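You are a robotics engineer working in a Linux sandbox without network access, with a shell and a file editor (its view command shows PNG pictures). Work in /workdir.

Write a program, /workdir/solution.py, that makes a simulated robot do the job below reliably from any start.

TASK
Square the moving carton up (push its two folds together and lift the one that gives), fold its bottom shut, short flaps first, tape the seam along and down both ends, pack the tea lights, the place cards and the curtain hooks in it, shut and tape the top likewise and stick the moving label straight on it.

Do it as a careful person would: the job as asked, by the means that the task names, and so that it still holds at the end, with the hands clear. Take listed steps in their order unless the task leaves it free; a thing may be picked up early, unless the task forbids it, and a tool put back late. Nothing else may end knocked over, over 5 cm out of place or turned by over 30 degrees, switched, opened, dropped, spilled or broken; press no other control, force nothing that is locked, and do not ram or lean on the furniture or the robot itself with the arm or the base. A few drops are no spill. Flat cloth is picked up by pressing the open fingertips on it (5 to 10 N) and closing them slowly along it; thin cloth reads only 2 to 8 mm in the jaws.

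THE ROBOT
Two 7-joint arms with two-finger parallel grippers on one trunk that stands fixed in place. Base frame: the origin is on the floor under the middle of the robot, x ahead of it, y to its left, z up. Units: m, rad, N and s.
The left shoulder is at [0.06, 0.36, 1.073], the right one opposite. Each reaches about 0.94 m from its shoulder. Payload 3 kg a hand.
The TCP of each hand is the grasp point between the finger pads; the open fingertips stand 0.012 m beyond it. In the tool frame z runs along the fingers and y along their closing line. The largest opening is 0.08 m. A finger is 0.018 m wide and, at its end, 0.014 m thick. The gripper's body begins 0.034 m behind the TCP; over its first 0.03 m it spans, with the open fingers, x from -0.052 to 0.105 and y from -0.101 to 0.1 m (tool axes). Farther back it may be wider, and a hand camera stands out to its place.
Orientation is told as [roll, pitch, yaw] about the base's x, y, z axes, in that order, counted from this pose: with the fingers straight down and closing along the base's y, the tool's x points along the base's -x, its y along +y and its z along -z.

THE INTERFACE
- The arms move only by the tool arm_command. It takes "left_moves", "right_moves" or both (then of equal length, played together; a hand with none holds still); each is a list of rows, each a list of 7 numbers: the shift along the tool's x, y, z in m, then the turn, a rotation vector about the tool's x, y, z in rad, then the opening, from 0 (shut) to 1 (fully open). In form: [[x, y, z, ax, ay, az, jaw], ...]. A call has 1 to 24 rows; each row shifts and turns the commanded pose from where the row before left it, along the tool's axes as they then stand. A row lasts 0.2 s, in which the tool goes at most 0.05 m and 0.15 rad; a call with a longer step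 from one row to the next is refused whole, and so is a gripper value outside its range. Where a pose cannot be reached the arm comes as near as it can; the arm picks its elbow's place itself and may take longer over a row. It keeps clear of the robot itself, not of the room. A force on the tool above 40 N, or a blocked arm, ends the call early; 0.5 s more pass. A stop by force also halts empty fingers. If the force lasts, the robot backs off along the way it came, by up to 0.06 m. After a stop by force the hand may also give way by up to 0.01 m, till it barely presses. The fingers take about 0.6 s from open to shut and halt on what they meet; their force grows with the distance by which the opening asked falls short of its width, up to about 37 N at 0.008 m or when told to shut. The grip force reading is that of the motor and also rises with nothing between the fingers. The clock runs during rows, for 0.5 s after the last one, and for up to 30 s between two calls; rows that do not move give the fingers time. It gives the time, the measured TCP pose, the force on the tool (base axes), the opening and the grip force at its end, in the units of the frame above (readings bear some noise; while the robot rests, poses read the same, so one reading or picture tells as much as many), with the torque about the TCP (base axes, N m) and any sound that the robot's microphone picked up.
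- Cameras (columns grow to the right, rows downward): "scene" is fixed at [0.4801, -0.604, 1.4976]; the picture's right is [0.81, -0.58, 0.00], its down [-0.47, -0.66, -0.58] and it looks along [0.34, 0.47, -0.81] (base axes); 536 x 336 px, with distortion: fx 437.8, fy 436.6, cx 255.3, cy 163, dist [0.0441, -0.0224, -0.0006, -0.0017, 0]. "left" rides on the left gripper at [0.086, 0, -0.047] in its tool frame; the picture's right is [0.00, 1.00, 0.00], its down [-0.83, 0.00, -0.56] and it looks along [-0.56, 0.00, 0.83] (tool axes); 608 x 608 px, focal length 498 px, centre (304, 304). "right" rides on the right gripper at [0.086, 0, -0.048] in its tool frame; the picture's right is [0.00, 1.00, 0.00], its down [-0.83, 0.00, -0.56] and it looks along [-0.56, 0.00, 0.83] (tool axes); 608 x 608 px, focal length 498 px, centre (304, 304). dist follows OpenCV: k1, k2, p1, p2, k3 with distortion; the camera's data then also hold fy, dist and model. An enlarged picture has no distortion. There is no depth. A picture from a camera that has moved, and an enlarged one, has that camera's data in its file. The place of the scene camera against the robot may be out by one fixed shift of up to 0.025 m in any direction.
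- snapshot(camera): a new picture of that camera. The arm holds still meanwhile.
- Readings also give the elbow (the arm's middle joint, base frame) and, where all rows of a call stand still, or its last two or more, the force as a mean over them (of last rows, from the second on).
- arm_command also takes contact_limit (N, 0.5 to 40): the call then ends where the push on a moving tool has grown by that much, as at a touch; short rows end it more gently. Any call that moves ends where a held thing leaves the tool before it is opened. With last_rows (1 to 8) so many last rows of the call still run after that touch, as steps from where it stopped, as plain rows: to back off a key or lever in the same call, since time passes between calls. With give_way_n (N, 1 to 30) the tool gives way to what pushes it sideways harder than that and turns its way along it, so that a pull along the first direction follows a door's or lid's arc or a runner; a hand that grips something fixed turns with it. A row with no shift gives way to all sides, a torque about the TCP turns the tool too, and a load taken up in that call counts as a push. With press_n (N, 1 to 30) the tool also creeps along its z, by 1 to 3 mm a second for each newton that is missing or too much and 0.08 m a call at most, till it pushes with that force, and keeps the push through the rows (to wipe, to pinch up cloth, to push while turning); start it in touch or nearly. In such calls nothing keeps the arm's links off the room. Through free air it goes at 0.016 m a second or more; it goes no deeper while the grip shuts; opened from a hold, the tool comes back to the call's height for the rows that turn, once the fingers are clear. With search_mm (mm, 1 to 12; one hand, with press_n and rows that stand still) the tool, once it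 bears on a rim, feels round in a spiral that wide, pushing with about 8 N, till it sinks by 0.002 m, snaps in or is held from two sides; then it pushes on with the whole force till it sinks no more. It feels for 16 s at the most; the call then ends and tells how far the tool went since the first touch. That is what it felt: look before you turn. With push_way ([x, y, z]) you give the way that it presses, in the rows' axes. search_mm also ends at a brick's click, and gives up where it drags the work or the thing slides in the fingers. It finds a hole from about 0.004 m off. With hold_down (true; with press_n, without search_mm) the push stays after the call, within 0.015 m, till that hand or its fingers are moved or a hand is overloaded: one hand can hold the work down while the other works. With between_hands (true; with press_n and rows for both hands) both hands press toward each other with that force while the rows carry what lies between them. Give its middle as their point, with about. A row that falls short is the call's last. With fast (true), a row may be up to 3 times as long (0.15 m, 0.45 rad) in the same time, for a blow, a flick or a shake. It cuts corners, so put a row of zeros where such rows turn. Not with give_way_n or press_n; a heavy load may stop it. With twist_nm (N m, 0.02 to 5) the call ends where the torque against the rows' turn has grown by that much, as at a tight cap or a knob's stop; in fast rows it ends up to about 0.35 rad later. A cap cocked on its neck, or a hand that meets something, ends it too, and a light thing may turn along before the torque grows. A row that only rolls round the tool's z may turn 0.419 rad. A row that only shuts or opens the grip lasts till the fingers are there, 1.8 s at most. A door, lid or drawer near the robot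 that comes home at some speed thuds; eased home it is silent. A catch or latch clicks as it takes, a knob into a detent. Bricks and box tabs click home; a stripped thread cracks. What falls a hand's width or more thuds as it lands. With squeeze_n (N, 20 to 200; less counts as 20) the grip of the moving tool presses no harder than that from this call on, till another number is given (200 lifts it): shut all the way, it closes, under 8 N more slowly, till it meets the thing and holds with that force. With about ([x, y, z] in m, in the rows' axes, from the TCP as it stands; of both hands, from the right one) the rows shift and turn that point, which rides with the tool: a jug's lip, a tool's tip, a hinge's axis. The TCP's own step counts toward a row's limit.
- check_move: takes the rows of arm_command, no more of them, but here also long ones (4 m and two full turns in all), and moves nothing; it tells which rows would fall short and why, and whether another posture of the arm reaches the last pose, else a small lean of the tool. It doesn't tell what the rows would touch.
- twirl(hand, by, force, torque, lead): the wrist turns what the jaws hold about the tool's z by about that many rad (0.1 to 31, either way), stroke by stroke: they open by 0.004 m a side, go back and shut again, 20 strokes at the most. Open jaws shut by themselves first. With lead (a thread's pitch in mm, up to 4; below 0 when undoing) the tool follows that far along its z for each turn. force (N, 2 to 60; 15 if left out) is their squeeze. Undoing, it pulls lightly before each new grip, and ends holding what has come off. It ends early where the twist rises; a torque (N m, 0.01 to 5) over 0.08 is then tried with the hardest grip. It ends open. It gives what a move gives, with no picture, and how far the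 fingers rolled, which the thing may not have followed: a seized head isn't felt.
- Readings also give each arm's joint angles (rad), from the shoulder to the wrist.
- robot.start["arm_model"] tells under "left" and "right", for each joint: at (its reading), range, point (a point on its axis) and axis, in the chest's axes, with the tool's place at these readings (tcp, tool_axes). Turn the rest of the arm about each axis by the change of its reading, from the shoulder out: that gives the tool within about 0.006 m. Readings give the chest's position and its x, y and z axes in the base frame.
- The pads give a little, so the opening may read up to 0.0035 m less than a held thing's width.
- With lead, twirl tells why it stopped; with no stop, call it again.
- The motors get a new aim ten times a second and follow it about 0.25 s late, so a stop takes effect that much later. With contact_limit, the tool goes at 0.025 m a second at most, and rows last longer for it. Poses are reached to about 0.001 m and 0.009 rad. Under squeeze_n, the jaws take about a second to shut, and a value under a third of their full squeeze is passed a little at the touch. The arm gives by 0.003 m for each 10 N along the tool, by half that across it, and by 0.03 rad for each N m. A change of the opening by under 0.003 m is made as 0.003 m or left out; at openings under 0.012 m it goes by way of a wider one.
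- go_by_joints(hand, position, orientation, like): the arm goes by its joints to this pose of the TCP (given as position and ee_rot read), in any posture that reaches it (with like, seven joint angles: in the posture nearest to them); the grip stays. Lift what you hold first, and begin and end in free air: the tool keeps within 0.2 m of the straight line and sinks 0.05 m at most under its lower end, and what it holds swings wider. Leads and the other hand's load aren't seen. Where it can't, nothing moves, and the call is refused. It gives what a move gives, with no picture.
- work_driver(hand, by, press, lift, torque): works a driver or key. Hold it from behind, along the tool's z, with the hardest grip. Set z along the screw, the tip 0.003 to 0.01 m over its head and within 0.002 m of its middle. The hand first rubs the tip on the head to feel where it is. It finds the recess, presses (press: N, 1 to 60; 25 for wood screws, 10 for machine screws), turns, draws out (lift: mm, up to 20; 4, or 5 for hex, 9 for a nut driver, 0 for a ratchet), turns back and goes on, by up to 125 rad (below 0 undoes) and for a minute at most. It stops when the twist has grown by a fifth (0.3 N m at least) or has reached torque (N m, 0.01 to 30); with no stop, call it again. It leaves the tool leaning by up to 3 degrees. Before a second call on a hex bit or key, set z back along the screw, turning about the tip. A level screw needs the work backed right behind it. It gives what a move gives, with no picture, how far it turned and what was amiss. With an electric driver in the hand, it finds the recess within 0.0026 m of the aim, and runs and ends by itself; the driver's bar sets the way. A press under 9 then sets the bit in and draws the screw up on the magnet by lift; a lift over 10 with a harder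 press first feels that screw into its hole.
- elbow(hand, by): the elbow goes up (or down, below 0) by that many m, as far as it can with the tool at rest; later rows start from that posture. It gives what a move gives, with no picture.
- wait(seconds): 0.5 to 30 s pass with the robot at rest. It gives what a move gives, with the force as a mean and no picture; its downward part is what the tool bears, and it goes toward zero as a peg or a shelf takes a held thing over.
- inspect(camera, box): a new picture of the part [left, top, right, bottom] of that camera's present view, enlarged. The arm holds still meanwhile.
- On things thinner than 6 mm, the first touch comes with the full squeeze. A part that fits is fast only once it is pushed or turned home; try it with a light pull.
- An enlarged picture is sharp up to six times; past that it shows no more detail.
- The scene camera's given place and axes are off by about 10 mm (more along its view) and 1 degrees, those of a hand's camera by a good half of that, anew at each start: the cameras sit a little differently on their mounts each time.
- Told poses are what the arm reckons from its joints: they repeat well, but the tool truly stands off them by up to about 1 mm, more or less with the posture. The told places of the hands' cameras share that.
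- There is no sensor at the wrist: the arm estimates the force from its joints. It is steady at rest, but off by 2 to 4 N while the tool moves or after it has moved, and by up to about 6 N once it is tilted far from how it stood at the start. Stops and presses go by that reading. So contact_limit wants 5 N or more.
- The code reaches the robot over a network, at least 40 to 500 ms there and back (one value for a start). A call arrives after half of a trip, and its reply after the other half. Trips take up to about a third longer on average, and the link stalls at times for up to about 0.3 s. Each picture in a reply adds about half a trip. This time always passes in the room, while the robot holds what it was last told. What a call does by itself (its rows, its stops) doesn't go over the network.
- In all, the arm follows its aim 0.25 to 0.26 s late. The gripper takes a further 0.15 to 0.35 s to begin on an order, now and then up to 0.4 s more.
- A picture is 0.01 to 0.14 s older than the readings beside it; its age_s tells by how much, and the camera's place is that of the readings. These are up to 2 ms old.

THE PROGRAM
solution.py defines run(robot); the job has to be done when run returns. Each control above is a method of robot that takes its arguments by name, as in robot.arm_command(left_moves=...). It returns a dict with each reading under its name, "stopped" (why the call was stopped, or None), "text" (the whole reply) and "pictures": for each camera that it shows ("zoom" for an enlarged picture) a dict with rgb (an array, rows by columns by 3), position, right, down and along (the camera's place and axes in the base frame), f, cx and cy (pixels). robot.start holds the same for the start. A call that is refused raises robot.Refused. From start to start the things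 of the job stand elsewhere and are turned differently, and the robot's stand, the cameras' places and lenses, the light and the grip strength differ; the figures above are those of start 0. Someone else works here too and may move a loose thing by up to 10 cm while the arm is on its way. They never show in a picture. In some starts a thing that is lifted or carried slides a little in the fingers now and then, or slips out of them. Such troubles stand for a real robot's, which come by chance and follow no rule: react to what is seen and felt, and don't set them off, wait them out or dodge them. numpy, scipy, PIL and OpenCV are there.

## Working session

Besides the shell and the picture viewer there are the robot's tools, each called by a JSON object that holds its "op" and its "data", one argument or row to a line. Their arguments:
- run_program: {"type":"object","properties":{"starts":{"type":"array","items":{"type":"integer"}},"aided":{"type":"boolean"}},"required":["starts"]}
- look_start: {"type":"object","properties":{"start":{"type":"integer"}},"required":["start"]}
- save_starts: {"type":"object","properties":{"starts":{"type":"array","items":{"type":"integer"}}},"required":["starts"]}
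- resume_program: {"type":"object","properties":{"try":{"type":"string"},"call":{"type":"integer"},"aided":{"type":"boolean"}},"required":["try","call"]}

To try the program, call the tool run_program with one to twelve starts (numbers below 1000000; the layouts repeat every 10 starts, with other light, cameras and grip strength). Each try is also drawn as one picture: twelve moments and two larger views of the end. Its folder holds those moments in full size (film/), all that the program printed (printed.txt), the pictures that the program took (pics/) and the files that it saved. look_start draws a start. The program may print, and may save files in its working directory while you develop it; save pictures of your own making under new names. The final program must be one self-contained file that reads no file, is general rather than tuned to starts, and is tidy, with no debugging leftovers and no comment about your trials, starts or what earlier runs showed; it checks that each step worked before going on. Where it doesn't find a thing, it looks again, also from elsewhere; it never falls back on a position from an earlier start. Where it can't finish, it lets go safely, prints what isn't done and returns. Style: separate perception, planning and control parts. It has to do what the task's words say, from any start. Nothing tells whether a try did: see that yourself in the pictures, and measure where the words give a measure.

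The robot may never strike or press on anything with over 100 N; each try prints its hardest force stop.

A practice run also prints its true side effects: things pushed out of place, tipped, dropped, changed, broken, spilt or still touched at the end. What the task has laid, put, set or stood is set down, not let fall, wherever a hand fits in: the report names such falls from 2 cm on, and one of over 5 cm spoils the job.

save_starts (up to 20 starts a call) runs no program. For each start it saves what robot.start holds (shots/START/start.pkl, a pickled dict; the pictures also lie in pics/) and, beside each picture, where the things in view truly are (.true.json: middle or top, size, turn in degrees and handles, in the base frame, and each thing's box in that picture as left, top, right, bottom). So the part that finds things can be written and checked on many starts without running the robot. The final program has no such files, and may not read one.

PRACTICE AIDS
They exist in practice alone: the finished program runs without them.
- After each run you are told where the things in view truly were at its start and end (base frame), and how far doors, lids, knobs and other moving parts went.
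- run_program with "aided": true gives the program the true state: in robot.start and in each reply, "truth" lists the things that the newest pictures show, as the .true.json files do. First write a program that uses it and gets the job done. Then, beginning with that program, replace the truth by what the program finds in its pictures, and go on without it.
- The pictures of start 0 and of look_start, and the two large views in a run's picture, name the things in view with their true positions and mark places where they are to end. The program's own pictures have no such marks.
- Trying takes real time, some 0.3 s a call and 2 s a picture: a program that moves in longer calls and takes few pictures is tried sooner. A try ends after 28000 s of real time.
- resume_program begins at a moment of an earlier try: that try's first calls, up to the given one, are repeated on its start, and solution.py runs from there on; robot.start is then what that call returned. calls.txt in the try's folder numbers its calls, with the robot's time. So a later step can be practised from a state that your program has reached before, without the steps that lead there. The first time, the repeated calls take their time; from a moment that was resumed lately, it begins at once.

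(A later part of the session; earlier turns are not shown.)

```bash
cd /workdir; cat dev/src/2_planning.py
```

```text
# ---------------------------------------------------------------------------
# Planning
# ---------------------------------------------------------------------------

TABLE_BOX = box_from(np.eye(4), (0, 2), (-1, 1), (0, TABLE))


def down(camera_side):
    """The tool with its fingertips at the origin, pointing down."""
    return pointing(-Z, camera_side) @ shift(z=-TIP)


def fingertips(face, x, y, height, lean=0.0, camera_side=Y):
    """The fingertips at a point over a face, the wrist leaning toward the face's +y."""
    return face @ shift(x, y, height) @ rx(-lean) @ down(camera_side)


def raised(pose, height):
    return shift(z=height) @ pose


def viewpoint(target, azimuth, pitch, distance):
    """The tool pose from which the hand's camera looks at a target."""
    camera = frame(target) @ rz(azimuth) @ ry(pitch) @ shift(-distance) @ ry(90) @ rz(90)
    return camera @ inv(CAMERA)


def reach_margin(hand, pose):
    """By how much the arm could stretch further at a pose."""
    wrist = apply(pose, (0, 0, -0.21)) - SHOULDER[hand]
    along = wrist @ pose[:3, 2]
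    return 0.719 - np.hypot(along, norm(wrist - along * pose[:3, 2]) - 0.088)


def vantage(hand, target, azimuth, pitch):
    """A viewpoint on the hand's own side, drawn back as far as the arm needs."""
    poses = [viewpoint(target, -azimuth * SIDE[hand], pitch, distance) for distance in span(0.5, 0.7, 0.02)]
    return max(poses, key=lambda pose: min(reach_margin(hand, pose), 0.04))


def points_down(pose):
    return pose[2, 2] < -0.7


def wrist_angle(hand, pose):
    """How far the arm must turn a hand that points down; the two arms mirror each other."""
    back = SHOULDER[hand] - place(pose)
    return (SIDE[hand] * (heading(pose) - np.degrees(np.arctan2(back[1], back[0]))) + 195) % 360 - 195


def wrist_can_turn(hand, pose):
    return -172 < wrist_angle(hand, pose) < 150


def turning_way(hand, start, goal):
    """Waypoints for a hand that points down, turning the way that its last joint allows."""
    turn = wrap(heading(goal) - heading(start))
    turn += 360 * round((SIDE[hand] * (wrist_angle(hand, goal) - wrist_angle(hand, start)) - turn) / 360)
    unturned = goal.copy()
    unturned[:3, :3] = rz(-turn)[:3, :3] @ goal[:3, :3]
    way = [between(start, unturned, share) for share in (1 / 3, 2 / 3)]
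    return [frame(place(pose), rz(turn * share)[:3, :3] @ pose[:3, :3]) for pose, share in zip(way, (1 / 3, 2 / 3))] + [goal]


def skin(boxes, step=0.012):
    """Points on the surfaces of boxes."""
    points = []
    for box in boxes:
        half = np.array(box.size) / 2
        grid = np.stack(np.meshgrid(*(span(-h, h, step) for h in half)), axis=-1).reshape(-1, 3)
        points.append(apply(box.pose, grid[(np.abs(grid) > half - 1e-6).any(axis=1)]))
    return np.vstack(points)


def clearance(points, obstacles):
    middle = points.mean(axis=0)
    radius = norm(points - middle, axis=1).max()
    near = [box for box in obstacles if box.distance(middle) < radius + 0.05]
    return min([0.05] + [box.distance(points).min() for box in near])


def best_of(candidates, cost, margins):
    """The candidate whose cost plus shortfall of margins is least; margins come cheapest first."""
    best, least = None, np.inf
    for candidate in sorted(candidates, key=cost):
        total = cost(candidate)
        if total >= least:
            break
        for margin in margins(candidate):
            total += 1000 * min(margin, 0) ** 2 - min(margin, 0)
            if total >= least:
                break
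        else:
            best, least = candidate, total
    return best


HAND = skin(hand_boxes(np.eye(4), 0.048))
SHEET = skin([box_from(np.eye(4), (-STANDING, STANDING), (-FLAT_WIDTH / 2, FLAT_WIDTH / 2), (0.004, 0.004))])
FOOTPRINT = skin([box_from(np.eye(4), (-0.185, 0.185), (-0.085, 0.085), (0.004, 0.004)),
                  box_from(np.eye(4), (-0.15, 0.15), (-0.14, 0.14), (0.004, 0.004))], 0.02)


# -- squaring up

SQUEEZED, PINCHED, FIRM, RELEASED = 0.364, 0.347, 0.009, 0.273
OVERFOLD, ROLLING_HEIGHT = 135, 0.245

# Arguments of rocking_grip: the folds are pushed well past square, since the carton springs back.
OPENING_STATIONS = ((45, 0, 9, 15, 0.012), (50, 0.5, 15, 25, 0.01), (55, 1, 28, 35, 0.009),
                    (66, 1, 40, 45, 0.008, -0.008), (85, 1, 50, 50, 0.003, -0.02), (95, 1, 60, 60, 0.002, -0.02),
                    (105, 1, 88, 88, 0.002, -0.02, 0.004), (105, 1, 88, 88, 0.002, -0.02, 0.009),
                    (120, 1, 88, 88, 0.002, -0.02, 0.009), (OVERFOLD, 1, 88, 88, 0, -0.02, 0.009),
                    (OVERFOLD, 1, 88, 88, FIRM, -0.02, 0.009))


def fold_grip(middle, length, rise, left_lean, right_lean, roll=0.0):
    """Both hands, each with an edge of its fingertips on one of the carton's two folds."""
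    half = np.array([0, cos(rise), -sin(rise)]) * length / 2
    return {'left': middle @ ry(roll) @ frame(half) @ rx(-left_lean) @ down(Y) @ shift(FINGER),
            'right': middle @ frame(-half) @ ry(0.69 * roll) @ rx(right_lean) @ down(Y) @ shift(-FINGER)}


def flat_grip(flat, width, lift=0.0, height=0.0):
    """The hands at the folds of the flat carton, the right one lifted."""
    left, right = 0.0036 + height, 0.0078 + height + lift
    rise = np.degrees(np.arctan2(right - left, width))
    return fold_grip(flat @ shift(z=(left + right) / 2), np.hypot(width, right - left), rise, 9, 12)


def diagonal(corner):
    """The distance between the two folds at this angle between the walls."""
    return np.hypot(LENGTH + WIDTH * cos(corner), WIDTH * sin(corner))


def rocking_grip(flat, corner, share, left_lean, right_lean, squeeze, aside=0.0, height=0.0):
    """The hands at the folds of the opening carton, which rocks over its lowest corner.

    The share tells how far the line between the folds has come level.
    """
    foot = np.array([0, PINCHED / 2 - LENGTH + aside, 0.0036 + 0.002 * share + height])
    tilt = share * np.degrees(np.arcsin(WIDTH * sin(corner) / diagonal(corner)))
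    left = foot + LENGTH * np.array([0, cos(tilt), sin(tilt)])
    right = foot + WIDTH * np.array([0, -cos(corner - tilt), sin(corner - tilt)])
    rise = np.degrees(np.arcsin((right[2] - left[2]) / diagonal(corner)))
    return fold_grip(flat @ frame((left + right) / 2), diagonal(corner) - squeeze, rise, left_lean, right_lean)


def level_grip(spot, height, length, roll=90):
    """Both hands level at the folds; at a roll of 90 degrees the carton stands on its flaps."""
    return fold_grip(spot @ shift(z=height), length, 0, 88, 88, roll)


def flat_margins(flat, scene):
    """How well the hands can open the flat carton where it lies, the gun being out of the way."""
    obstacles = scene.obstacles(without='gun')
    grips = [flat_grip(flat, width) for width in (FLAT_WIDTH + 0.011, PINCHED)]
    inside = flat[0, 3] - scene.table_edge
    yield min(inside - 0.035, 0.15 * (inside - 0.06))
    yield 0.001 * (8 - heading(flat))  # turned farther, it brings the left wrist close to its limits
    yield from (0.1 * (grips[0][side][0, 3] - scene.table_edge - 0.05) for side in HANDS)
    yield from (reach_margin(side, grips[1][side]) - 0.018 for side in HANDS)
    yield reach_margin('right', rocking_grip(flat, *OPENING_STATIONS[6])['right']) - 0.012
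    yield clearance(apply(flat, SHEET), obstacles) - 0.012
    yield from (clearance(apply(grip[side], HAND), obstacles) - 0.016 for grip in grips for side in HANDS)


def plan_flat_place(flat, scene):
    """Where near its present place the flat carton can be opened; it turns only as it travels."""
    def moved(change):
        return shift(*change[:2]) @ flat @ rz(change[2])

    changes = [change for change in itertools.product(span(-0.18, 0.06, 0.01), span(-0.1, 0.14, 0.01), span(-25, 25, 5))
               if 0.003 * abs(change[2]) <= np.hypot(*change[:2])]
    return moved(best_of(changes, lambda change: 0.03 * np.hypot(*change[:2]) + 2e-4 * abs(change[2]),
                         lambda change: flat_margins(moved(change), scene)))


def plan_standing_spot(work, scene):
    """Where the carton is set down with both hands level at its folds."""
    obstacles = scene.obstacles(without='gun')

    def spot(change):
        return shift(*change[:2]) @ frame(place(work)) @ rz(change[2])

    def margins(change):
        grips = [level_grip(spot(change), STANDING, length) for length in (diagonal(OVERFOLD), RELEASED + 0.01)]
        yield spot(change)[0, 3] - scene.table_edge - 0.07
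        yield from (reach_margin(side, grip[side]) - 0.015 for side in HANDS for grip in grips)
        yield clearance(apply(spot(change), FOOTPRINT), obstacles) - 0.015
        yield from (clearance(apply(grip[side], HAND), obstacles) - 0.025 for side in HANDS for grip in grips)

    changes = itertools.product(span(-0.04, 0.04, 0.02), span(-0.16, 0.1, 0.01), span(-10, 20, 5))
    return spot(best_of(changes, lambda c: 0.02 * np.hypot(*c[:2]) + 1e-4 * abs(c[2]), margins))


def plan_gun_place(scene, flats, spot, work):
    """Where the gun leaves room for the carton and for the right hand beside it."""
    grips = [flat_grip(flats[-1], FLAT_WIDTH + 0.02), level_grip(spot, STANDING, RELEASED + 0.01),
             *(wall_grip(work, roll, 0, 0.03, True) for roll in (90, 135, 180))]
    points = np.vstack([apply(spot, FOOTPRINT), *(apply(flat, SHEET) for flat in flats),
                        *(apply(grip['right'], HAND) for grip in grips)])

    def margins(change):
        gun = shift(*change) @ scene.gun
        yield apply(gun, (*ROLL_CENTRE, 0))[0] - scene.table_edge - 0.12
        yield from (reach_margin('right', raised(gun @ GUN_GRIP, height)) - 0.025 for height in (0, 0.2))
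        yield clearance(points, gun_boxes(gun)) - 0.018

    changes = itertools.product(span(-0.06, 0, 0.02), span(-0.18, 0, 0.01))
    return shift(*best_of(changes, lambda change: 0.02 * np.hypot(*change), margins)) @ scene.gun


# -- flaps

def crease_path(carton, flap):
    """Shut fingertips that ride on a short flap's free edge and fold it in; they also pin the carton."""
    hinge = carton.wall(flap)[0] @ shift(z=SHORT_HINGE)
    axes = frame(axes=carton.pose[:3, :3]) @ rx(25) @ down(Y)

    def at(angle, radius=FLAP - 0.0045):
        return frame(apply(hinge, (0, radius * sin(angle), radius * cos(angle) + 0.004 * sin(angle) + 0.004))) @ axes

    arc = [at(angle) for angle in span(carton.upper[flap], 100, 5)]
    above = raised(arc[0], carton.face[2, 3] + 0.15 - arc[0][2, 3])
    return [above, raised(arc[0], 0.012)], arc


def short_flap_hold(face, height=-0.001):
    """The open right hand on the free edges of both short flaps."""
    return fingertips(face, 0, -0.004, height, -27)


def long_flap_push(face, hand, angle):
    """A nearly level hand on the outside of the long flap on its side."""
    radius = np.interp(angle, (0, 45, 60, 75), (0.074, 0.055, 0.052, 0.048))
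    across = WIDTH / 2 + 0.001 - radius * sin(angle) + 0.002 * cos(angle)
    height = 0.002 + radius * cos(angle) + 0.010 * sin(angle)
    return fingertips(face, 0, SIDE[hand] * across, height, SIDE[hand] * np.interp(angle, (60, 88), (80, 70)))


def long_flap_press(face, angle, off=0.0):
    """The left hand's fingertips flat on the outside of the left long flap."""
    lean = max(90 - angle, 15)
    off += PLY / 2 + FINGER * sin(lean + angle - 90)
    return fingertips(face, -0.045, WIDTH / 2 - 0.062 * sin(angle) + off * cos(angle),
                      LONG_HINGE - FACE + 0.062 * cos(angle) + off * sin(angle), lean)


def beside_long_flap(face, hand):
    """The way of a hand from above to the outside of its long flap."""
    upright = long_flap_push(face, hand, 0)
    return [shift(0, SIDE[hand] * 0.05, 0.12) @ upright, shift(y=SIDE[hand] * 0.05) @ upright]


def long_flap_hold(face, angle, extra=0.0):
    """The left hand and its jaw across the seam at the near end, a finger on each long flap."""
    pose = face @ shift(-0.075, 0, 0.008 + 0.067 * cos(angle) + extra) @ ry(-25) @ down(-X)
    return pose, min(1.0, (WIDTH + 0.002 - 0.134 * sin(angle)) / OPENING)


def side_hold(face, height):
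    """The left hand on the left long flap, beside the path of the tape gun."""
    return fingertips(face, -0.02, 0.06, height + 0.003, 23)


def splay_grip(face, across, height):
    return {hand: fingertips(face, -0.015, SIDE[hand] * across, height, SIDE[hand] * 20, SIDE[hand] * Y)
            for hand in HANDS}


# -- taping

# Grips on the gun's handle. The first is that for taping: its lean lets the tail bear on the hand if the gun droops.
GUN_GRIPS = [shift(*GRIP_SPOT) @ shift(y=-back) @ rx(lean) @ pointing(-Z, -Y) @ rz(turn)
             for back in (0, 0.025) for lean in (12, 0) for turn in (0, 180)]
GUN_GRIP = GUN_GRIPS[0]

# Grips on the tail of a gun that lies upside down.
TAIL_GRIPS = [shift(GRIP_SPOT[0], HANDLE[1][0] + 0.018) @ pointing(Z, side * Y) for side in (1, -1)]
HANGING = 0.33


def laying_over(gun, grip):
    """The way of a hand from which the gun hangs by its tail: it swings through and comes to lie on its other side."""
    def tail(ahead, height, lean):
        return gun @ shift(0, ahead, height) @ frame(place(grip)) @ rx(lean) @ frame(axes=grip[:3, :3]) @ ry(180)

    swing = [tail(0.08, HANGING, 0), tail(0.08, HANGING, -35), tail(0.2, HANGING, 35)]
    return swing, [tail(0.2 * (1 - cos(share)), HANGING * sin(share), 35 * sin(share)) for share in span(90, 0, 10)]


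def can_take_gun(gun, grip, obstacles=()):
    """Whether the right hand gets at the gun with a grip, and can lift it."""
    poses = [raised(gun @ grip, height) for height in span(0, 0.2, 0.05)]
    return (wrist_can_turn('right', poses[0]) and min(reach_margin('right', pose) for pose in poses) > 0.008
            and min(clearance(apply(pose, HAND), [*obstacles, *gun_boxes(gun)]) for pose in poses) > 0.004)


def gun_at(face, x, height, slant):
    """The gun over the seam, its roller at (x, height), the handle slanting up toward the robot."""
    return face @ shift(x, 0, height) @ ry(slant) @ frame(axes=np.column_stack([-Z, X, -Y]))


END = (LENGTH + PLY) / 2 + ROLLER_RADIUS
TOP = CLOSED - FACE + ROLLER_RADIUS
LEG = -0.045
UPRIGHT, LOW = 86, 28

# Stations of the roller: x, height and slant. Where they lie in the carton, the give of arm and grip presses the tape on.
# A weak grip lets the gun pry the jaws open. Two more figures allow for that: a twist of the hand against the gun,
# and how far the handle creeps out of the jaws meanwhile.
TAPE_APPROACH = (END + 0.012, 0.04, UPRIGHT), (END + 0.008, LEG, UPRIGHT)
TAPE_TOUCH = [(END - 0.014, LEG, UPRIGHT)]
TAPE_PARTING = (-END + 0.011, LEG, LOW), (-END - 0.012, LEG, 35), (-END - 0.028, LEG + 0.01, 40), (-END - 0.028, 0.08, 40)


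def weakness(grip_force):
    return np.interp(grip_force, (20, 32), (1, 0))


def pry(gap):
    """By how many degrees the gun's handle stands askew in jaws that show this gap."""
    return np.interp(gap, (0.0222, 0.0268, 0.030, 0.0357), (0, 13, 20, 30))


def far_strokes(weak):
    """Hard onto the far end, up that wall, and over its edge."""
    return ([(END - 0.014, LEG, 85, 4 * weak), (END - 0.014, LEG, 85, 22 * weak, 0.004 * weak)],
            [(END - 0.018, 0, 78, 22 * weak, 0.005 * weak)],
            [(END - 0.022, TOP - 0.005, 76, 16 * weak, 0.003 * weak), (END - 0.045, TOP - 0.008, 76, 6 * weak, 0.003 * weak),
             (0.03, TOP - 0.008, 76, 0, 0.003 * weak)])


def seam_strokes(weak):
    """Along the seam, and over the near edge."""
    creep = 0.003 * weak
    return [*([(x, TOP - 0.008, slant, 0, creep)] for x, slant in ((-0.015, 76), (-0.06, 76), (-0.108, 66))),
            [(-END - 0.008, TOP - 0.007, 52, 0, creep), (-END - 0.008, -0.008, 34, 0, creep)]]


def near_stroke(weak):
    """Onto the near end and down that wall."""
    twist, creep = -18 * weak, 0.004 * weak
    return [(-END + 0.011, -0.008, LOW, 0, creep), (-END + 0.011, -0.008, LOW, twist, creep),
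            (-END + 0.011, LEG + 0.008 * weak, LOW, twist, creep)]


# -- turning over

def rolled(ground, roll, clear=0.0):
    """The carton rolled away from the robot over a place; at roll 0 its open flaps are down."""
    height = (LENGTH + PLY) / 2 * sin(roll) + max(STANDING * cos(roll), -CLOSED * cos(roll))
    return ground @ shift(z=height + clear) @ ry(roll)


def wall_grip(ground, roll, clear, gap, second=False):
    """Both hands level against the long walls, for the first or the second quarter turn."""
    spot = apply(rolled(ground, roll, clear), (-0.05, 0, -0.036 if second else 0.022))
    spin = roll - (180 if second else 45)
    lean = 13 * cos(spin)
    across = (WIDTH + PLY) / 2 + gap + FINGER * abs(sin(lean))
    return {hand: frame(spot, ground[:3, :3]) @ ry(spin) @ shift(y=side * across) @ rx(side * lean)
            @ pointing(-side * Y, Z) @ shift(z=-TIP) for hand, side in SIDE.items()}


# -- packing and labelling

PACK_LEAN, PACK_DEPTH = 15, 0.014

# The hands, turns, leans, tilts and offsets to choose from for a grasp.
STOWING_GRASPS = ['right'], (0, 180), [PACK_LEAN], [0], (0, -0.012, 0.012)
ALL_GRASPS = HANDS, (0, 180), (-35, -25, -15, 0, 15, 25, 35), span(-21, 21, 7), span(-0.022, 0.022, 0.011)
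LABEL_LAYING = (0.006, 0.085), (-0.02, 0.064), (-0.033, 0.032), (-0.038, 0.02)


def in_carton(face, x, height, tilt=0.0, y=0.0):
    """The right hand inside the carton, the fingertips this far over its floor."""
    return face @ shift(x, y, height - FACE - SHORT_HINGE + PLY / 2) @ ry(tilt) @ rx(PACK_LEAN) @ down(Y)


def stow_path(carton, size, under=None):
    """The way of a held pack into the carton: to the near end, or onto a pile of some height in the middle."""
    rest = size[2] - PACK_DEPTH
    if under is None:
        stations = [(0, 0.093, 0), (-0.02, 0.063, 15), (-0.045, 0.048, 32), (-0.047, rest + 0.008, 32)]
    else:
        stations = [(0.002, 0.1, 0), (0.002, under + rest, 0)]
    hand, walls = skin(hand_boxes(np.eye(4), 0.06)), carton.boxes()[:8]
    y = max(span(-0.02, 0.01, 0.002),
            key=lambda y: min(0.008, clearance(apply(in_carton(carton.face, *stations[-1], y), hand), walls[2:4] + walls[6:]))
            - 0.01 * abs(y))
    return [in_carton(carton.face, *station, y) for station in [(0, 0.22, 0), *stations]]


def pack_grasp(pack, turn, lean, tilt=0.0, offset=0.0):
    """A grasp across a pack's width, the wrist leaning away from the camera."""
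    top = pack.pose @ rz(turn) @ shift(offset, 0, pack.size[2] / 2 - PACK_DEPTH)
    return top @ rx(tilt) @ ry(-lean) @ down(X)


def plan_grasp(choices, pack, obstacles, room=0.003):
    """The hand and the pose for the plainest grasp of a pack that is within reach and has room, or None."""
    points = skin(hand_boxes(np.eye(4), pack.size[1] + 0.02))

    def margins(choice):
        hand, pose = choice[0], pack_grasp(pack, *choice[1:])
        yield 0 if wrist_can_turn(hand, pose) else -1
        yield min(reach_margin(hand, pose), reach_margin(hand, raised(pose, 0.18))) - 0.015
        for height in span(0, 0.12, 0.03):
            yield clearance(apply(raised(pose, height), points), obstacles + [TABLE_BOX]) - 0.008

    def cost(choice):
        hand, turn, lean, tilt, offset = choice
        return (1e-3 * (hand == 'right') + 1e-6 * abs(wrap(heading(pack.pose) + turn - 90))
                + 2e-5 * abs(lean) + 1e-5 * tilt ** 2 + 0.03 * abs(offset))

    best = best_of(itertools.product(*choices), cost, margins)
    return (best[0], pack_grasp(pack, *best[1:])) if min(margins(best)) + 0.008 > room else None


def plan_relay(hand, pack, grasp, board, obstacles):
    """A free place on the board where a pack can be put so that the right hand gets at it."""
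    held = inv(pack.pose) @ grasp
    points = skin(hand_boxes(np.eye(4), pack.size[1] + 0.02))

    def placed(spot):
        pose = board.pose @ shift(spot[0], spot[1], (BOARD_SIZE[2] + pack.size[2]) / 2) @ rz(spot[2])
        return Box(pose, pack.size)

    def margins(spot):
        box = placed(spot)
        grasps = (hand, box.pose @ held), ('right', pack_grasp(box, 0 if spot[2] > 0 else 180, PACK_LEAN))
        yield from (0 if wrist_can_turn(*grasp) else -1 for grasp in grasps)
        yield from (reach_margin(side, raised(pose, height)) - 0.022 for side, pose in grasps for height in (0, 0.18))
        yield clearance(skin([box]), obstacles) - 0.015
        for (_, pose), height in itertools.product(grasps, span(0, 0.12, 0.04)):
            yield clearance(apply(raised(pose, height), points), obstacles) - 0.014

    spots = itertools.product(span(-0.145, -0.025, 0.01), span(-0.095, 0.045, 0.01), (90, -90, 60, -120))
    return placed(best_of(spots, lambda spot: 0.005 * (spot[0] + spot[1] + 1) + 2e-4 * (abs(spot[2]) != 90), margins))


def label_grip(surface, x, height, lean=40):
    """The left hand at the near end of a label, one finger over it and one under it."""
    return surface @ shift(x, 0, height) @ ry(-lean) @ down(Y)


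def label_dab(surface, x, height):
    """The right hand's fingertips across a label."""
    return surface @ shift(x, 0, height + 0.003) @ rz(15) @ ry(17) @ down(X)


def plan_work_place(scene):
    """The place on the table where both arms can do every step on the carton."""
    obstacles, hand = scene.obstacles(without='gun'), skin(hand_boxes(np.eye(4), 0.04))
    body = skin([box_from(np.eye(4), (-0.13, 0.13), (-0.085, 0.085), (0.0, 0.05))], 0.02)
    bottom, top = (shift(z=height + FACE) for height in (STANDING, CLOSED))
    grips = [wall_grip(np.eye(4), roll, 0, 0.012, second) for roll, second in
             ((0, False), (90, False), (90, True), (135, True), (180, True))]
    poses = {'left': [long_flap_hold(top, 90)[0], side_hold(top, 0), long_flap_press(top, 90), splay_grip(top, 0.055, 0.06)['left'],
                      label_grip(top @ shift(y=0.04), 0.006, 0.09), *(grip['left'] for grip in grips)],
             'right': [gun_at(top, END + 0.012, LEG, UPRIGHT) @ GUN_GRIP, in_carton(top, -0.047, 0.037, 32),
                       gun_at(bottom, END + 0.012, 0.04, UPRIGHT) @ GUN_GRIP]}

    def ground(spot):
        return shift(*spot[:2], TABLE) @ rz(spot[2])

    def margins(spot):
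        yield spot[0] - 0.085 - scene.table_edge
        reaches = [reach_margin(side, ground(spot) @ pose) for side in HANDS for pose in poses[side]]
        yield from (min(reach - 0.018, 0.25 * (reach - 0.045)) for reach in reaches)
        yield 2 * (clearance(apply(ground(spot), body), obstacles) - 0.045)
        for grip in grips[2:]:
            yield from (2 * (clearance(apply(ground(spot) @ grip[side], hand), obstacles) - 0.01) for side in HANDS)

    spots = itertools.product(span(0.62, 0.74, 0.01), span(-0.4, -0.1, 0.01), span(-15, 10, 2.5))
    return ground(best_of(spots, lambda spot: 0.01 * np.hypot(spot[0] - 0.67, spot[1] + 0.22) + 2e-5 * abs(spot[2]),
                          margins))
```

```bash
cd /workdir; sed -n 1,330p dev/src/4_job.py
```

```text
# ---------------------------------------------------------------------------
# The job
# ---------------------------------------------------------------------------

# Viewpoints (target, azimuth, pitch, distance) that cover the table between them.
SURVEY = [{'left': ((0.76, 0.10, 0.76), 0, 58, 0.52), 'right': ((0.76, -0.42, 0.76), -35, 55, 0.48)},
          {'left': ((0.76, 0.12, 0.76), 40, 55, 0.45), 'right': ((0.78, -0.34, 0.76), 0, 56, 0.55)},
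          {'left': ((0.70, 0.13, 0.76), 0, 60, 0.29), 'right': ((0.80, -0.50, 0.76), 0, 60, 0.29)},
          {'left': ((0.74, 0.02, 0.76), -50, 70, 0.46), 'right': ((0.74, -0.25, 0.76), 50, 70, 0.48)},
          {'left': ((0.86, -0.05, 0.80), -20, 45, 0.52), 'right': ((0.86, -0.28, 0.80), 20, 45, 0.52)},
          {'left': ((0.78, -0.05, 0.76), -55, 44, 0.55), 'right': ((0.78, -0.25, 0.76), 55, 44, 0.55)}]
GUN_SEARCH = ((0.70, -0.62, 0.76), 0, 65, 0.56), ((0.72, -0.42, 0.76), 30, 65, 0.56), ((0.84, -0.32, 0.76), 70, 58, 0.56)
LOOKOUTS = (55, 47), (35, 55), (70, 55)  # azimuth and pitch
ASIDE = shift(0.45, 0.5, 1.15) @ down(-X)
SAFE_HEIGHT = TABLE + 0.32
SPLAYED = {LEFT: -28, RIGHT: -28}
SHUT = dict.fromkeys(FLAPS, 90)
SETTING_TIME = 20  # s: a fold that is held springs back less
ATTEMPTS = 6


def ensure(condition, complaint):
    if not condition:
        raise Trouble(complaint)


class Job:
    """The steps of the job. Each checks its outcome and can be begun again after a mishap."""

    def __init__(self, robot):
        self.arms = Arms(robot)
        self.mount = {hand: np.eye(4) for hand in HANDS}
        self.scene = self.flat = self.carton = None
        self.work = self.standing_spot = self.gun_home = self.gun_aside = None
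        self.gun_grip, self.weakness = GUN_GRIP, 0.0
        self.taken = {}  # for each hand that holds a thing, the pose at which it can put it back
        self.packed = {}  # the packs in the carton and their sizes as they lie
        self.has_label = False
        self.failures = 0

    def steps(self):
        def closing(side):
            return [(f'fold the far short {side} flap', partial(self.crease, FAR)),
                    (f'fold the near short {side} flap', partial(self.crease, NEAR)),
                    (f'catch the short {side} flaps under a long one', self.tuck_short_flaps),
                    (f'fold the long {side} flaps', self.fold_long_flaps),
                    (f'tape the {side}', self.tape)]

        return [('look round', self.survey),
                ('make room for the carton', self.make_room),
                ('square the carton up', self.square_up),
                ('bring the carton to the working place', partial(self.keep_at_work, 0.012)),
                *closing('bottom'),
                ('lay the tape gun aside', lambda: self.lay_gun(self.gun_aside)),
                ('turn the carton over', self.turn_over),
                ('spread the long flaps', self.splay),
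                *((f'pack the {name}', partial(self.pack, name)) for name in PACK_SIZES),
                *closing('top'),
                ('put the tape gun back', lambda: self.lay_gun(self.gun_home)),
                ('stick the label on', self.label)]

    def do(self):
        steps = self.steps()
        for index, (name, step) in enumerate(steps):
            if not self.persist(name, step):
                self.give_up()
                print('Not done:', '; '.join(name for name, _ in steps[index:]))
                return
        print('The carton is packed, taped and labelled.')

    def persist(self, name, step):
        """Do a step, going back to a safe start after each mishap; tell whether it worked."""
        self.failures = 0
        while self.failures < ATTEMPTS:
            try:
                if self.failures:
                    self.recover()
                    if self.carton:
                        self.see_carton()
                step()
                return True
            except Trouble as trouble:
                print(f'Could not {name}: {trouble}')
                self.failures += 1
                self.has_label &= not isinstance(trouble, Slipped)
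        return False

    def recover(self):
        """Bring both hands clear of everything and put back what they still hold, except for the label."""
        arms = self.arms
        with suppress(Trouble):
            if 'right' in self.taken and not points_down(arms.aim['right']):
                self.lift_gun()  # while the left hand may still be holding the carton
        for hand in HANDS:
            with suppress(Trouble):
                if norm(arms.force(hand)) > 15:
                    arms.move(**{hand: frame(0.01 * unit(arms.force(hand))) @ arms.aim[hand]}, speed=0.005, slack=None)
            with suppress(Trouble):
                if hand not in self.taken:
                    arms.grip(hand, np.clip((arms.gap(hand) + 0.016) / OPENING, arms.jaw[hand], 1))
                    arms.move(**{hand: arms.aim[hand] @ shift(z=-0.025)}, speed=0.01, slack=0.05)
        for hand in HANDS:
            with suppress(Trouble):
                lift = max(SAFE_HEIGHT - arms.aim[hand][2, 3], 0)
                arms.move(**{hand: raised(arms.aim[hand], lift)}, speed=0.02, slack=0.05)
        for hand, pose in list(self.taken.items()):
            with suppress(Trouble):
                if arms.gap(hand) > 0.005:
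                    if hand == 'right' and not points_down(arms.aim[hand]):
                        self.withdraw_gun()
                    self.set_down(hand, pose)
                elif not self.has_label:
                    del self.taken[hand]

    def give_up(self):
        self.recover()
        for hand, pose in list(self.taken.items()):
            with suppress(Trouble):
                self.set_down(hand, pose)

    # -- looking

    def look(self, *hands, scale=1.0):
        state = {hand: (self.arms.pose(hand), self.arms.gap(hand)) for hand in HANDS}
        return [View(self.arms.picture(hand), hand, state, self.mount[hand], scale) for hand in hands or HANDS]

    def seek(self, finder, target, hands=HANDS):
        """Look for a thing from one lookout after another, till the finder finds it."""
        complaint = 'no lookout is within reach'
        for lookout in LOOKOUTS:
            try:
                with suppress(OutOfReach):
                    for hand in hands[::-1]:
                        self.arms.swing(hand, vantage(hand, target, *lookout))
                    return finder(self.look(*hands))
            except NotSeen as miss:
                complaint = str(miss)
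        raise NotSeen(complaint)

    def at_work(self, finder, hands=HANDS):
        return self.seek(finder, place(self.work) + 0.14 * Z, hands)

    def see_carton(self, flaps=None):
        """Find the carton again, some of its flaps being expected at new angles."""
        self.carton = self.at_work(partial(find_carton, guess=self.carton.folded(flaps or {})))
        return self.carton

    def carton_boxes(self):
        return self.carton.boxes() if self.carton else []

    def glance(self, held_flaps):
        """Find the carton's place again with the left camera, while the right hand is at work."""
        found = self.at_work(partial(find_carton, guess=self.carton.folded(held_flaps)), ['left'])
        self.carton = replace(found, upper=self.carton.upper)

    def survey(self):
        views = []
        for spots in SURVEY:
            self.arms.together([{hand: viewpoint(target, azimuth - 5 * SIDE[hand] * self.failures, pitch, distance)
                                 for hand, (target, azimuth, pitch, distance) in spots.items()}], hold=1)
            views += self.look()
        self.mount, self.scene, self.flat = find_all(views)
        self.work = plan_work_place(self.scene)
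        self.standing_spot = plan_standing_spot(self.work, self.scene)

    # -- taking and setting down

    def take(self, hand, name, least, most):
        """Shut the fingers on a thing whose thickness lies between two bounds."""
        ensure(least <= self.arms.grip(hand, 0.0) <= most, f'the fingers missed the {name}')
        self.taken[hand] = self.arms.aim[hand]

    def let_go(self, hand, room=0.02):
        self.arms.grip(hand, min((self.arms.gap(hand) + room) / OPENING, 1))
        del self.taken[hand]

    def set_down(self, hand, pose):
        arms = self.arms
        height = np.clip(arms.aim[hand][2, 3] - pose[2, 3], 0.02, 0.26)
        way = turning_way(hand, arms.aim[hand], raised(pose, height)) if points_down(arms.aim[hand]) else [raised(pose, height)]
        arms.move(**{hand: [*way, raised(pose, min(height, 0.03))]}, speed=0.025, turn_speed=6)
        arms.move(**{hand: raised(pose, -0.002)}, speed=0.005, hold=1, contact_limit=10)
        self.let_go(hand)
        arms.move(**{hand: raised(pose, 0.2)}, slack=0.02)

    # -- squaring up

    def see_flat(self):
        self.flat = self.seek(lambda views: find(views, 'flat carton', self.flat, 0.12, 20), place(self.flat))

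    def drag_flat(self, goal):
        arms, press = self.arms, shift(z=0.014) @ down(-X)
        arms.swing('right', raised(self.flat @ press, 0.15))
        arms.move(right=raised(self.flat @ press, 0.02), jaws={'right': 1.0})
        arms.move(right=self.flat @ press, speed=0.005, hold=6, press_n=8)
        held = inv(self.flat) @ arms.aim['right']
        arms.move(right=goal @ held, speed=0.008, turn_speed=2.5, press_n=8)
        arms.move(right=raised(arms.aim['right'], 0.15), speed=0.02)
        self.flat = goal

    def make_room(self):
        """Slide the gun aside and the flat carton to where both hands get at its folds."""
        self.see_flat()
        goal = plan_flat_place(self.flat, self.scene)
        self.gun_aside = plan_gun_place(self.scene, [self.flat, goal], self.standing_spot, self.work)
        if apart(self.gun_aside, self.scene.gun)[0] > 0.005:
            self.lay_gun(self.gun_aside, 0.004)
            self.see_flat()
        for _ in range(3):
            if min(flat_margins(self.flat, self.scene)) > -0.007:
                return
            self.drag_flat(goal)
            self.see_flat()
        ensure(min(flat_margins(self.flat, self.scene)) > -0.012, 'the hands would not get at the folds')

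    def pinch_flat(self):
        """Push the two folds together and lift the one that gives."""
        arms, flat, wide = self.arms, self.flat, FLAT_WIDTH + 0.011
        for hand, pose in flat_grip(flat, wide + 0.01, height=0.14).items():
            arms.swing(hand, pose)
        arms.together([flat_grip(flat, wide, height=0.016)], speed=0.03, jaws={'left': 0.6, 'right': 0.0}, hold=3)
        arms.trim()
        found = find(self.look(scale=0.5), 'flat carton', flat, 0.01, 3, least=0.28)
        ensure(abs(apply(inv(flat), place(found))[1]) < 0.007, 'it has been moved')
        arms.lower(**flat_grip(flat, wide))
        arms.together([flat_grip(flat, SQUEEZED)], speed=0.003)
        arms.require_squeeze(7)
        arms.together([flat_grip(flat, PINCHED, lift=0.085)], speed=0.003)

    def open_and_stand(self):
        """Open the pinched carton past square, lift it, roll it onto its flaps and set it down."""
        arms, flat, spot = self.arms, self.flat, self.standing_spot
        path = [rocking_grip(flat, *station) for station in OPENING_STATIONS]
        for part in (path[:5], path[5:8], path[8:]):
            arms.together(part, speed=0.008, turn_speed=3, hold=1)
        arms.require_squeeze(5)
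        firm = diagonal(OVERFOLD) - FIRM
        middle = flat @ shift(y=np.mean([apply(inv(flat), place(pose))[1] for pose in path[-1].values()]))
        arms.together([level_grip(middle, 0.2, firm, 0)], speed=0.008, turn_speed=3)
        arms.together([level_grip(spot, ROLLING_HEIGHT, firm, 0)], speed=0.015, turn_speed=4)
        arms.together([level_grip(spot, ROLLING_HEIGHT, firm, roll) for roll in span(10, 90, 10)], turn_speed=5)
        arms.together([level_grip(spot, STANDING + 0.003, firm)], speed=0.012, hold=2)
        self.carton = Carton(spot @ shift(z=STANDING) @ rz(51), corner=100)
        arms.together([level_grip(spot, STANDING + 0.001, RELEASED)], speed=0.008, hold=2)
        arms.together([level_grip(spot, STANDING + 0.06, RELEASED + 0.01),
                       level_grip(spot, STANDING + 0.2, RELEASED + 0.03, 60)], slack=0.05)

    def square_up(self):
        if self.carton is None:
            if self.failures:
                self.make_room()
            self.pinch_flat()
            self.open_and_stand()
        ensure(abs(self.see_carton().corner - 90) < 20, 'it does not stay square')

    def keep_at_work(self, slack):
        """If the carton stands off the working place, slide it there by its right flap."""
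        arms = self.arms
        goal = raised(self.work, self.carton.pose[2, 3] - TABLE)
        for slides_left in (3, 2, 1, 0):
            carton = self.carton
            distance, angle = apart(carton.pose, goal)
            if distance < slack and angle < 300 * slack:
                return
            ensure(slides_left, 'the carton does not stay at the working place')
            grip = carton.flap_box(RIGHT).pose @ shift(z=0.015) @ down(-X)
            arms.move(right=[grip @ shift(z=-0.09), grip], jaws={'right': 0.5})
            arms.grip('right', 0.0)
            held = inv(carton.pose) @ grip
            arms.move(right=[between(carton.pose, goal, share) @ held for share in span(0, 1, 0.15)],
                      speed=0.015, turn_speed=4.5, hold=2)
            self.carton = replace(carton, pose=goal)
            arms.grip('right', 0.5)
            arms.move(right=arms.aim['right'] @ shift(z=-0.1))
            self.see_carton()

    # -- flaps

    def crease(self, flap):
        approach, arc = crease_path(self.carton, flap)
        self.arms.move(right=approach, jaws={'right': 0.0})
        self.arms.move(right=arc, speed=0.008)
        self.arms.wait(SETTING_TIME)
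        self.arms.move(right=raised(arc[-1], 0.15), speed=0.025)
        ensure(self.see_carton({flap: 59}).upper[flap] > 45, 'it stands up again')

    def tuck_short_flaps(self):
        """Hold the short flaps down and catch them under the left long flap."""
        self.keep_at_work(0.025)
        arms, face = self.arms, self.carton.face
        arms.move(right=[short_flap_hold(face, 0.15), short_flap_hold(face, 0.06)], jaws={'right': 1.0})
        arms.move(right=short_flap_hold(face), speed=0.008, hold=2)
        self.glance({NEAR: 90, FAR: 90})
        face = self.carton.face
        approach = beside_long_flap(face, 'left')
        push = [long_flap_push(face, 'left', angle) for angle in span(self.carton.upper[LEFT] - 10, 75, 5)]
        arms.move(left=approach, jaws={'left': 0.0})
        arms.move(left=push, speed=0.008)
        arms.wait(SETTING_TIME)
        arms.move(left=[long_flap_push(face, 'left', angle) for angle in (45, 20)] + approach[::-1], speed=0.02)
        arms.move(right=[fingertips(face, 0, -0.015, 0.03, -27), fingertips(face, 0, -0.025, 0.15, -27)], speed=0.02)
        ensure(self.see_carton({NEAR: 86, FAR: 86, LEFT: 38}).upper[LEFT] > 25, 'the long flap stands up again')

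    def fold_long_flaps(self):
        """Press the left long flap flat, which holds the carton, and push the right one over."""
        if self.carton.upper[RIGHT] < 20:
            self.keep_at_work(0.02)
        arms, face, (left, right) = self.arms, self.carton.face, self.carton.upper[LEFT:]
        above = [raised(long_flap_press(face, left, 0.03), 0.08), long_flap_press(face, left, 0.015)]
        press = [long_flap_press(face, angle) for angle in span(left, 90, 5)]
        arms.move(left=above, jaws={'left': 0.6})
        arms.move(left=press + [long_flap_press(face, 90, -0.0025)], speed=0.006, hold=2)
        face = face @ shift(-0.02)
        approach = beside_long_flap(face, 'right')
        arms.move(right=approach, jaws={'right': 0.0})
        arms.move(right=[long_flap_push(face, 'right', angle) for angle in span(right - 10, 88, 5)], speed=0.008)
        arms.wait(SETTING_TIME)
        arms.move(right=[long_flap_push(face, 'right', angle) for angle in (60, 45, 25)] + approach[::-1], speed=0.02)
        arms.move(left=press[::-2] + above[::-1], speed=0.015)
        ensure(min(self.see_carton({LEFT: 50, RIGHT: 50}).upper[LEFT:]) > 40, 'they stand up again')

    # -- the tape gun

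    def see_gun(self):
        """Look at the gun from close by, after searching the table if it is not where it was."""
        def close_up():
            gun = self.scene.gun
            self.arms.swing('right', viewpoint(apply(gun, (-0.05, -0.13, 0)), wrap(heading(gun) + 90, 180), 58, 0.36))
            return find_gun(self.look('right'), gun, 0.12, 30)[0]
```

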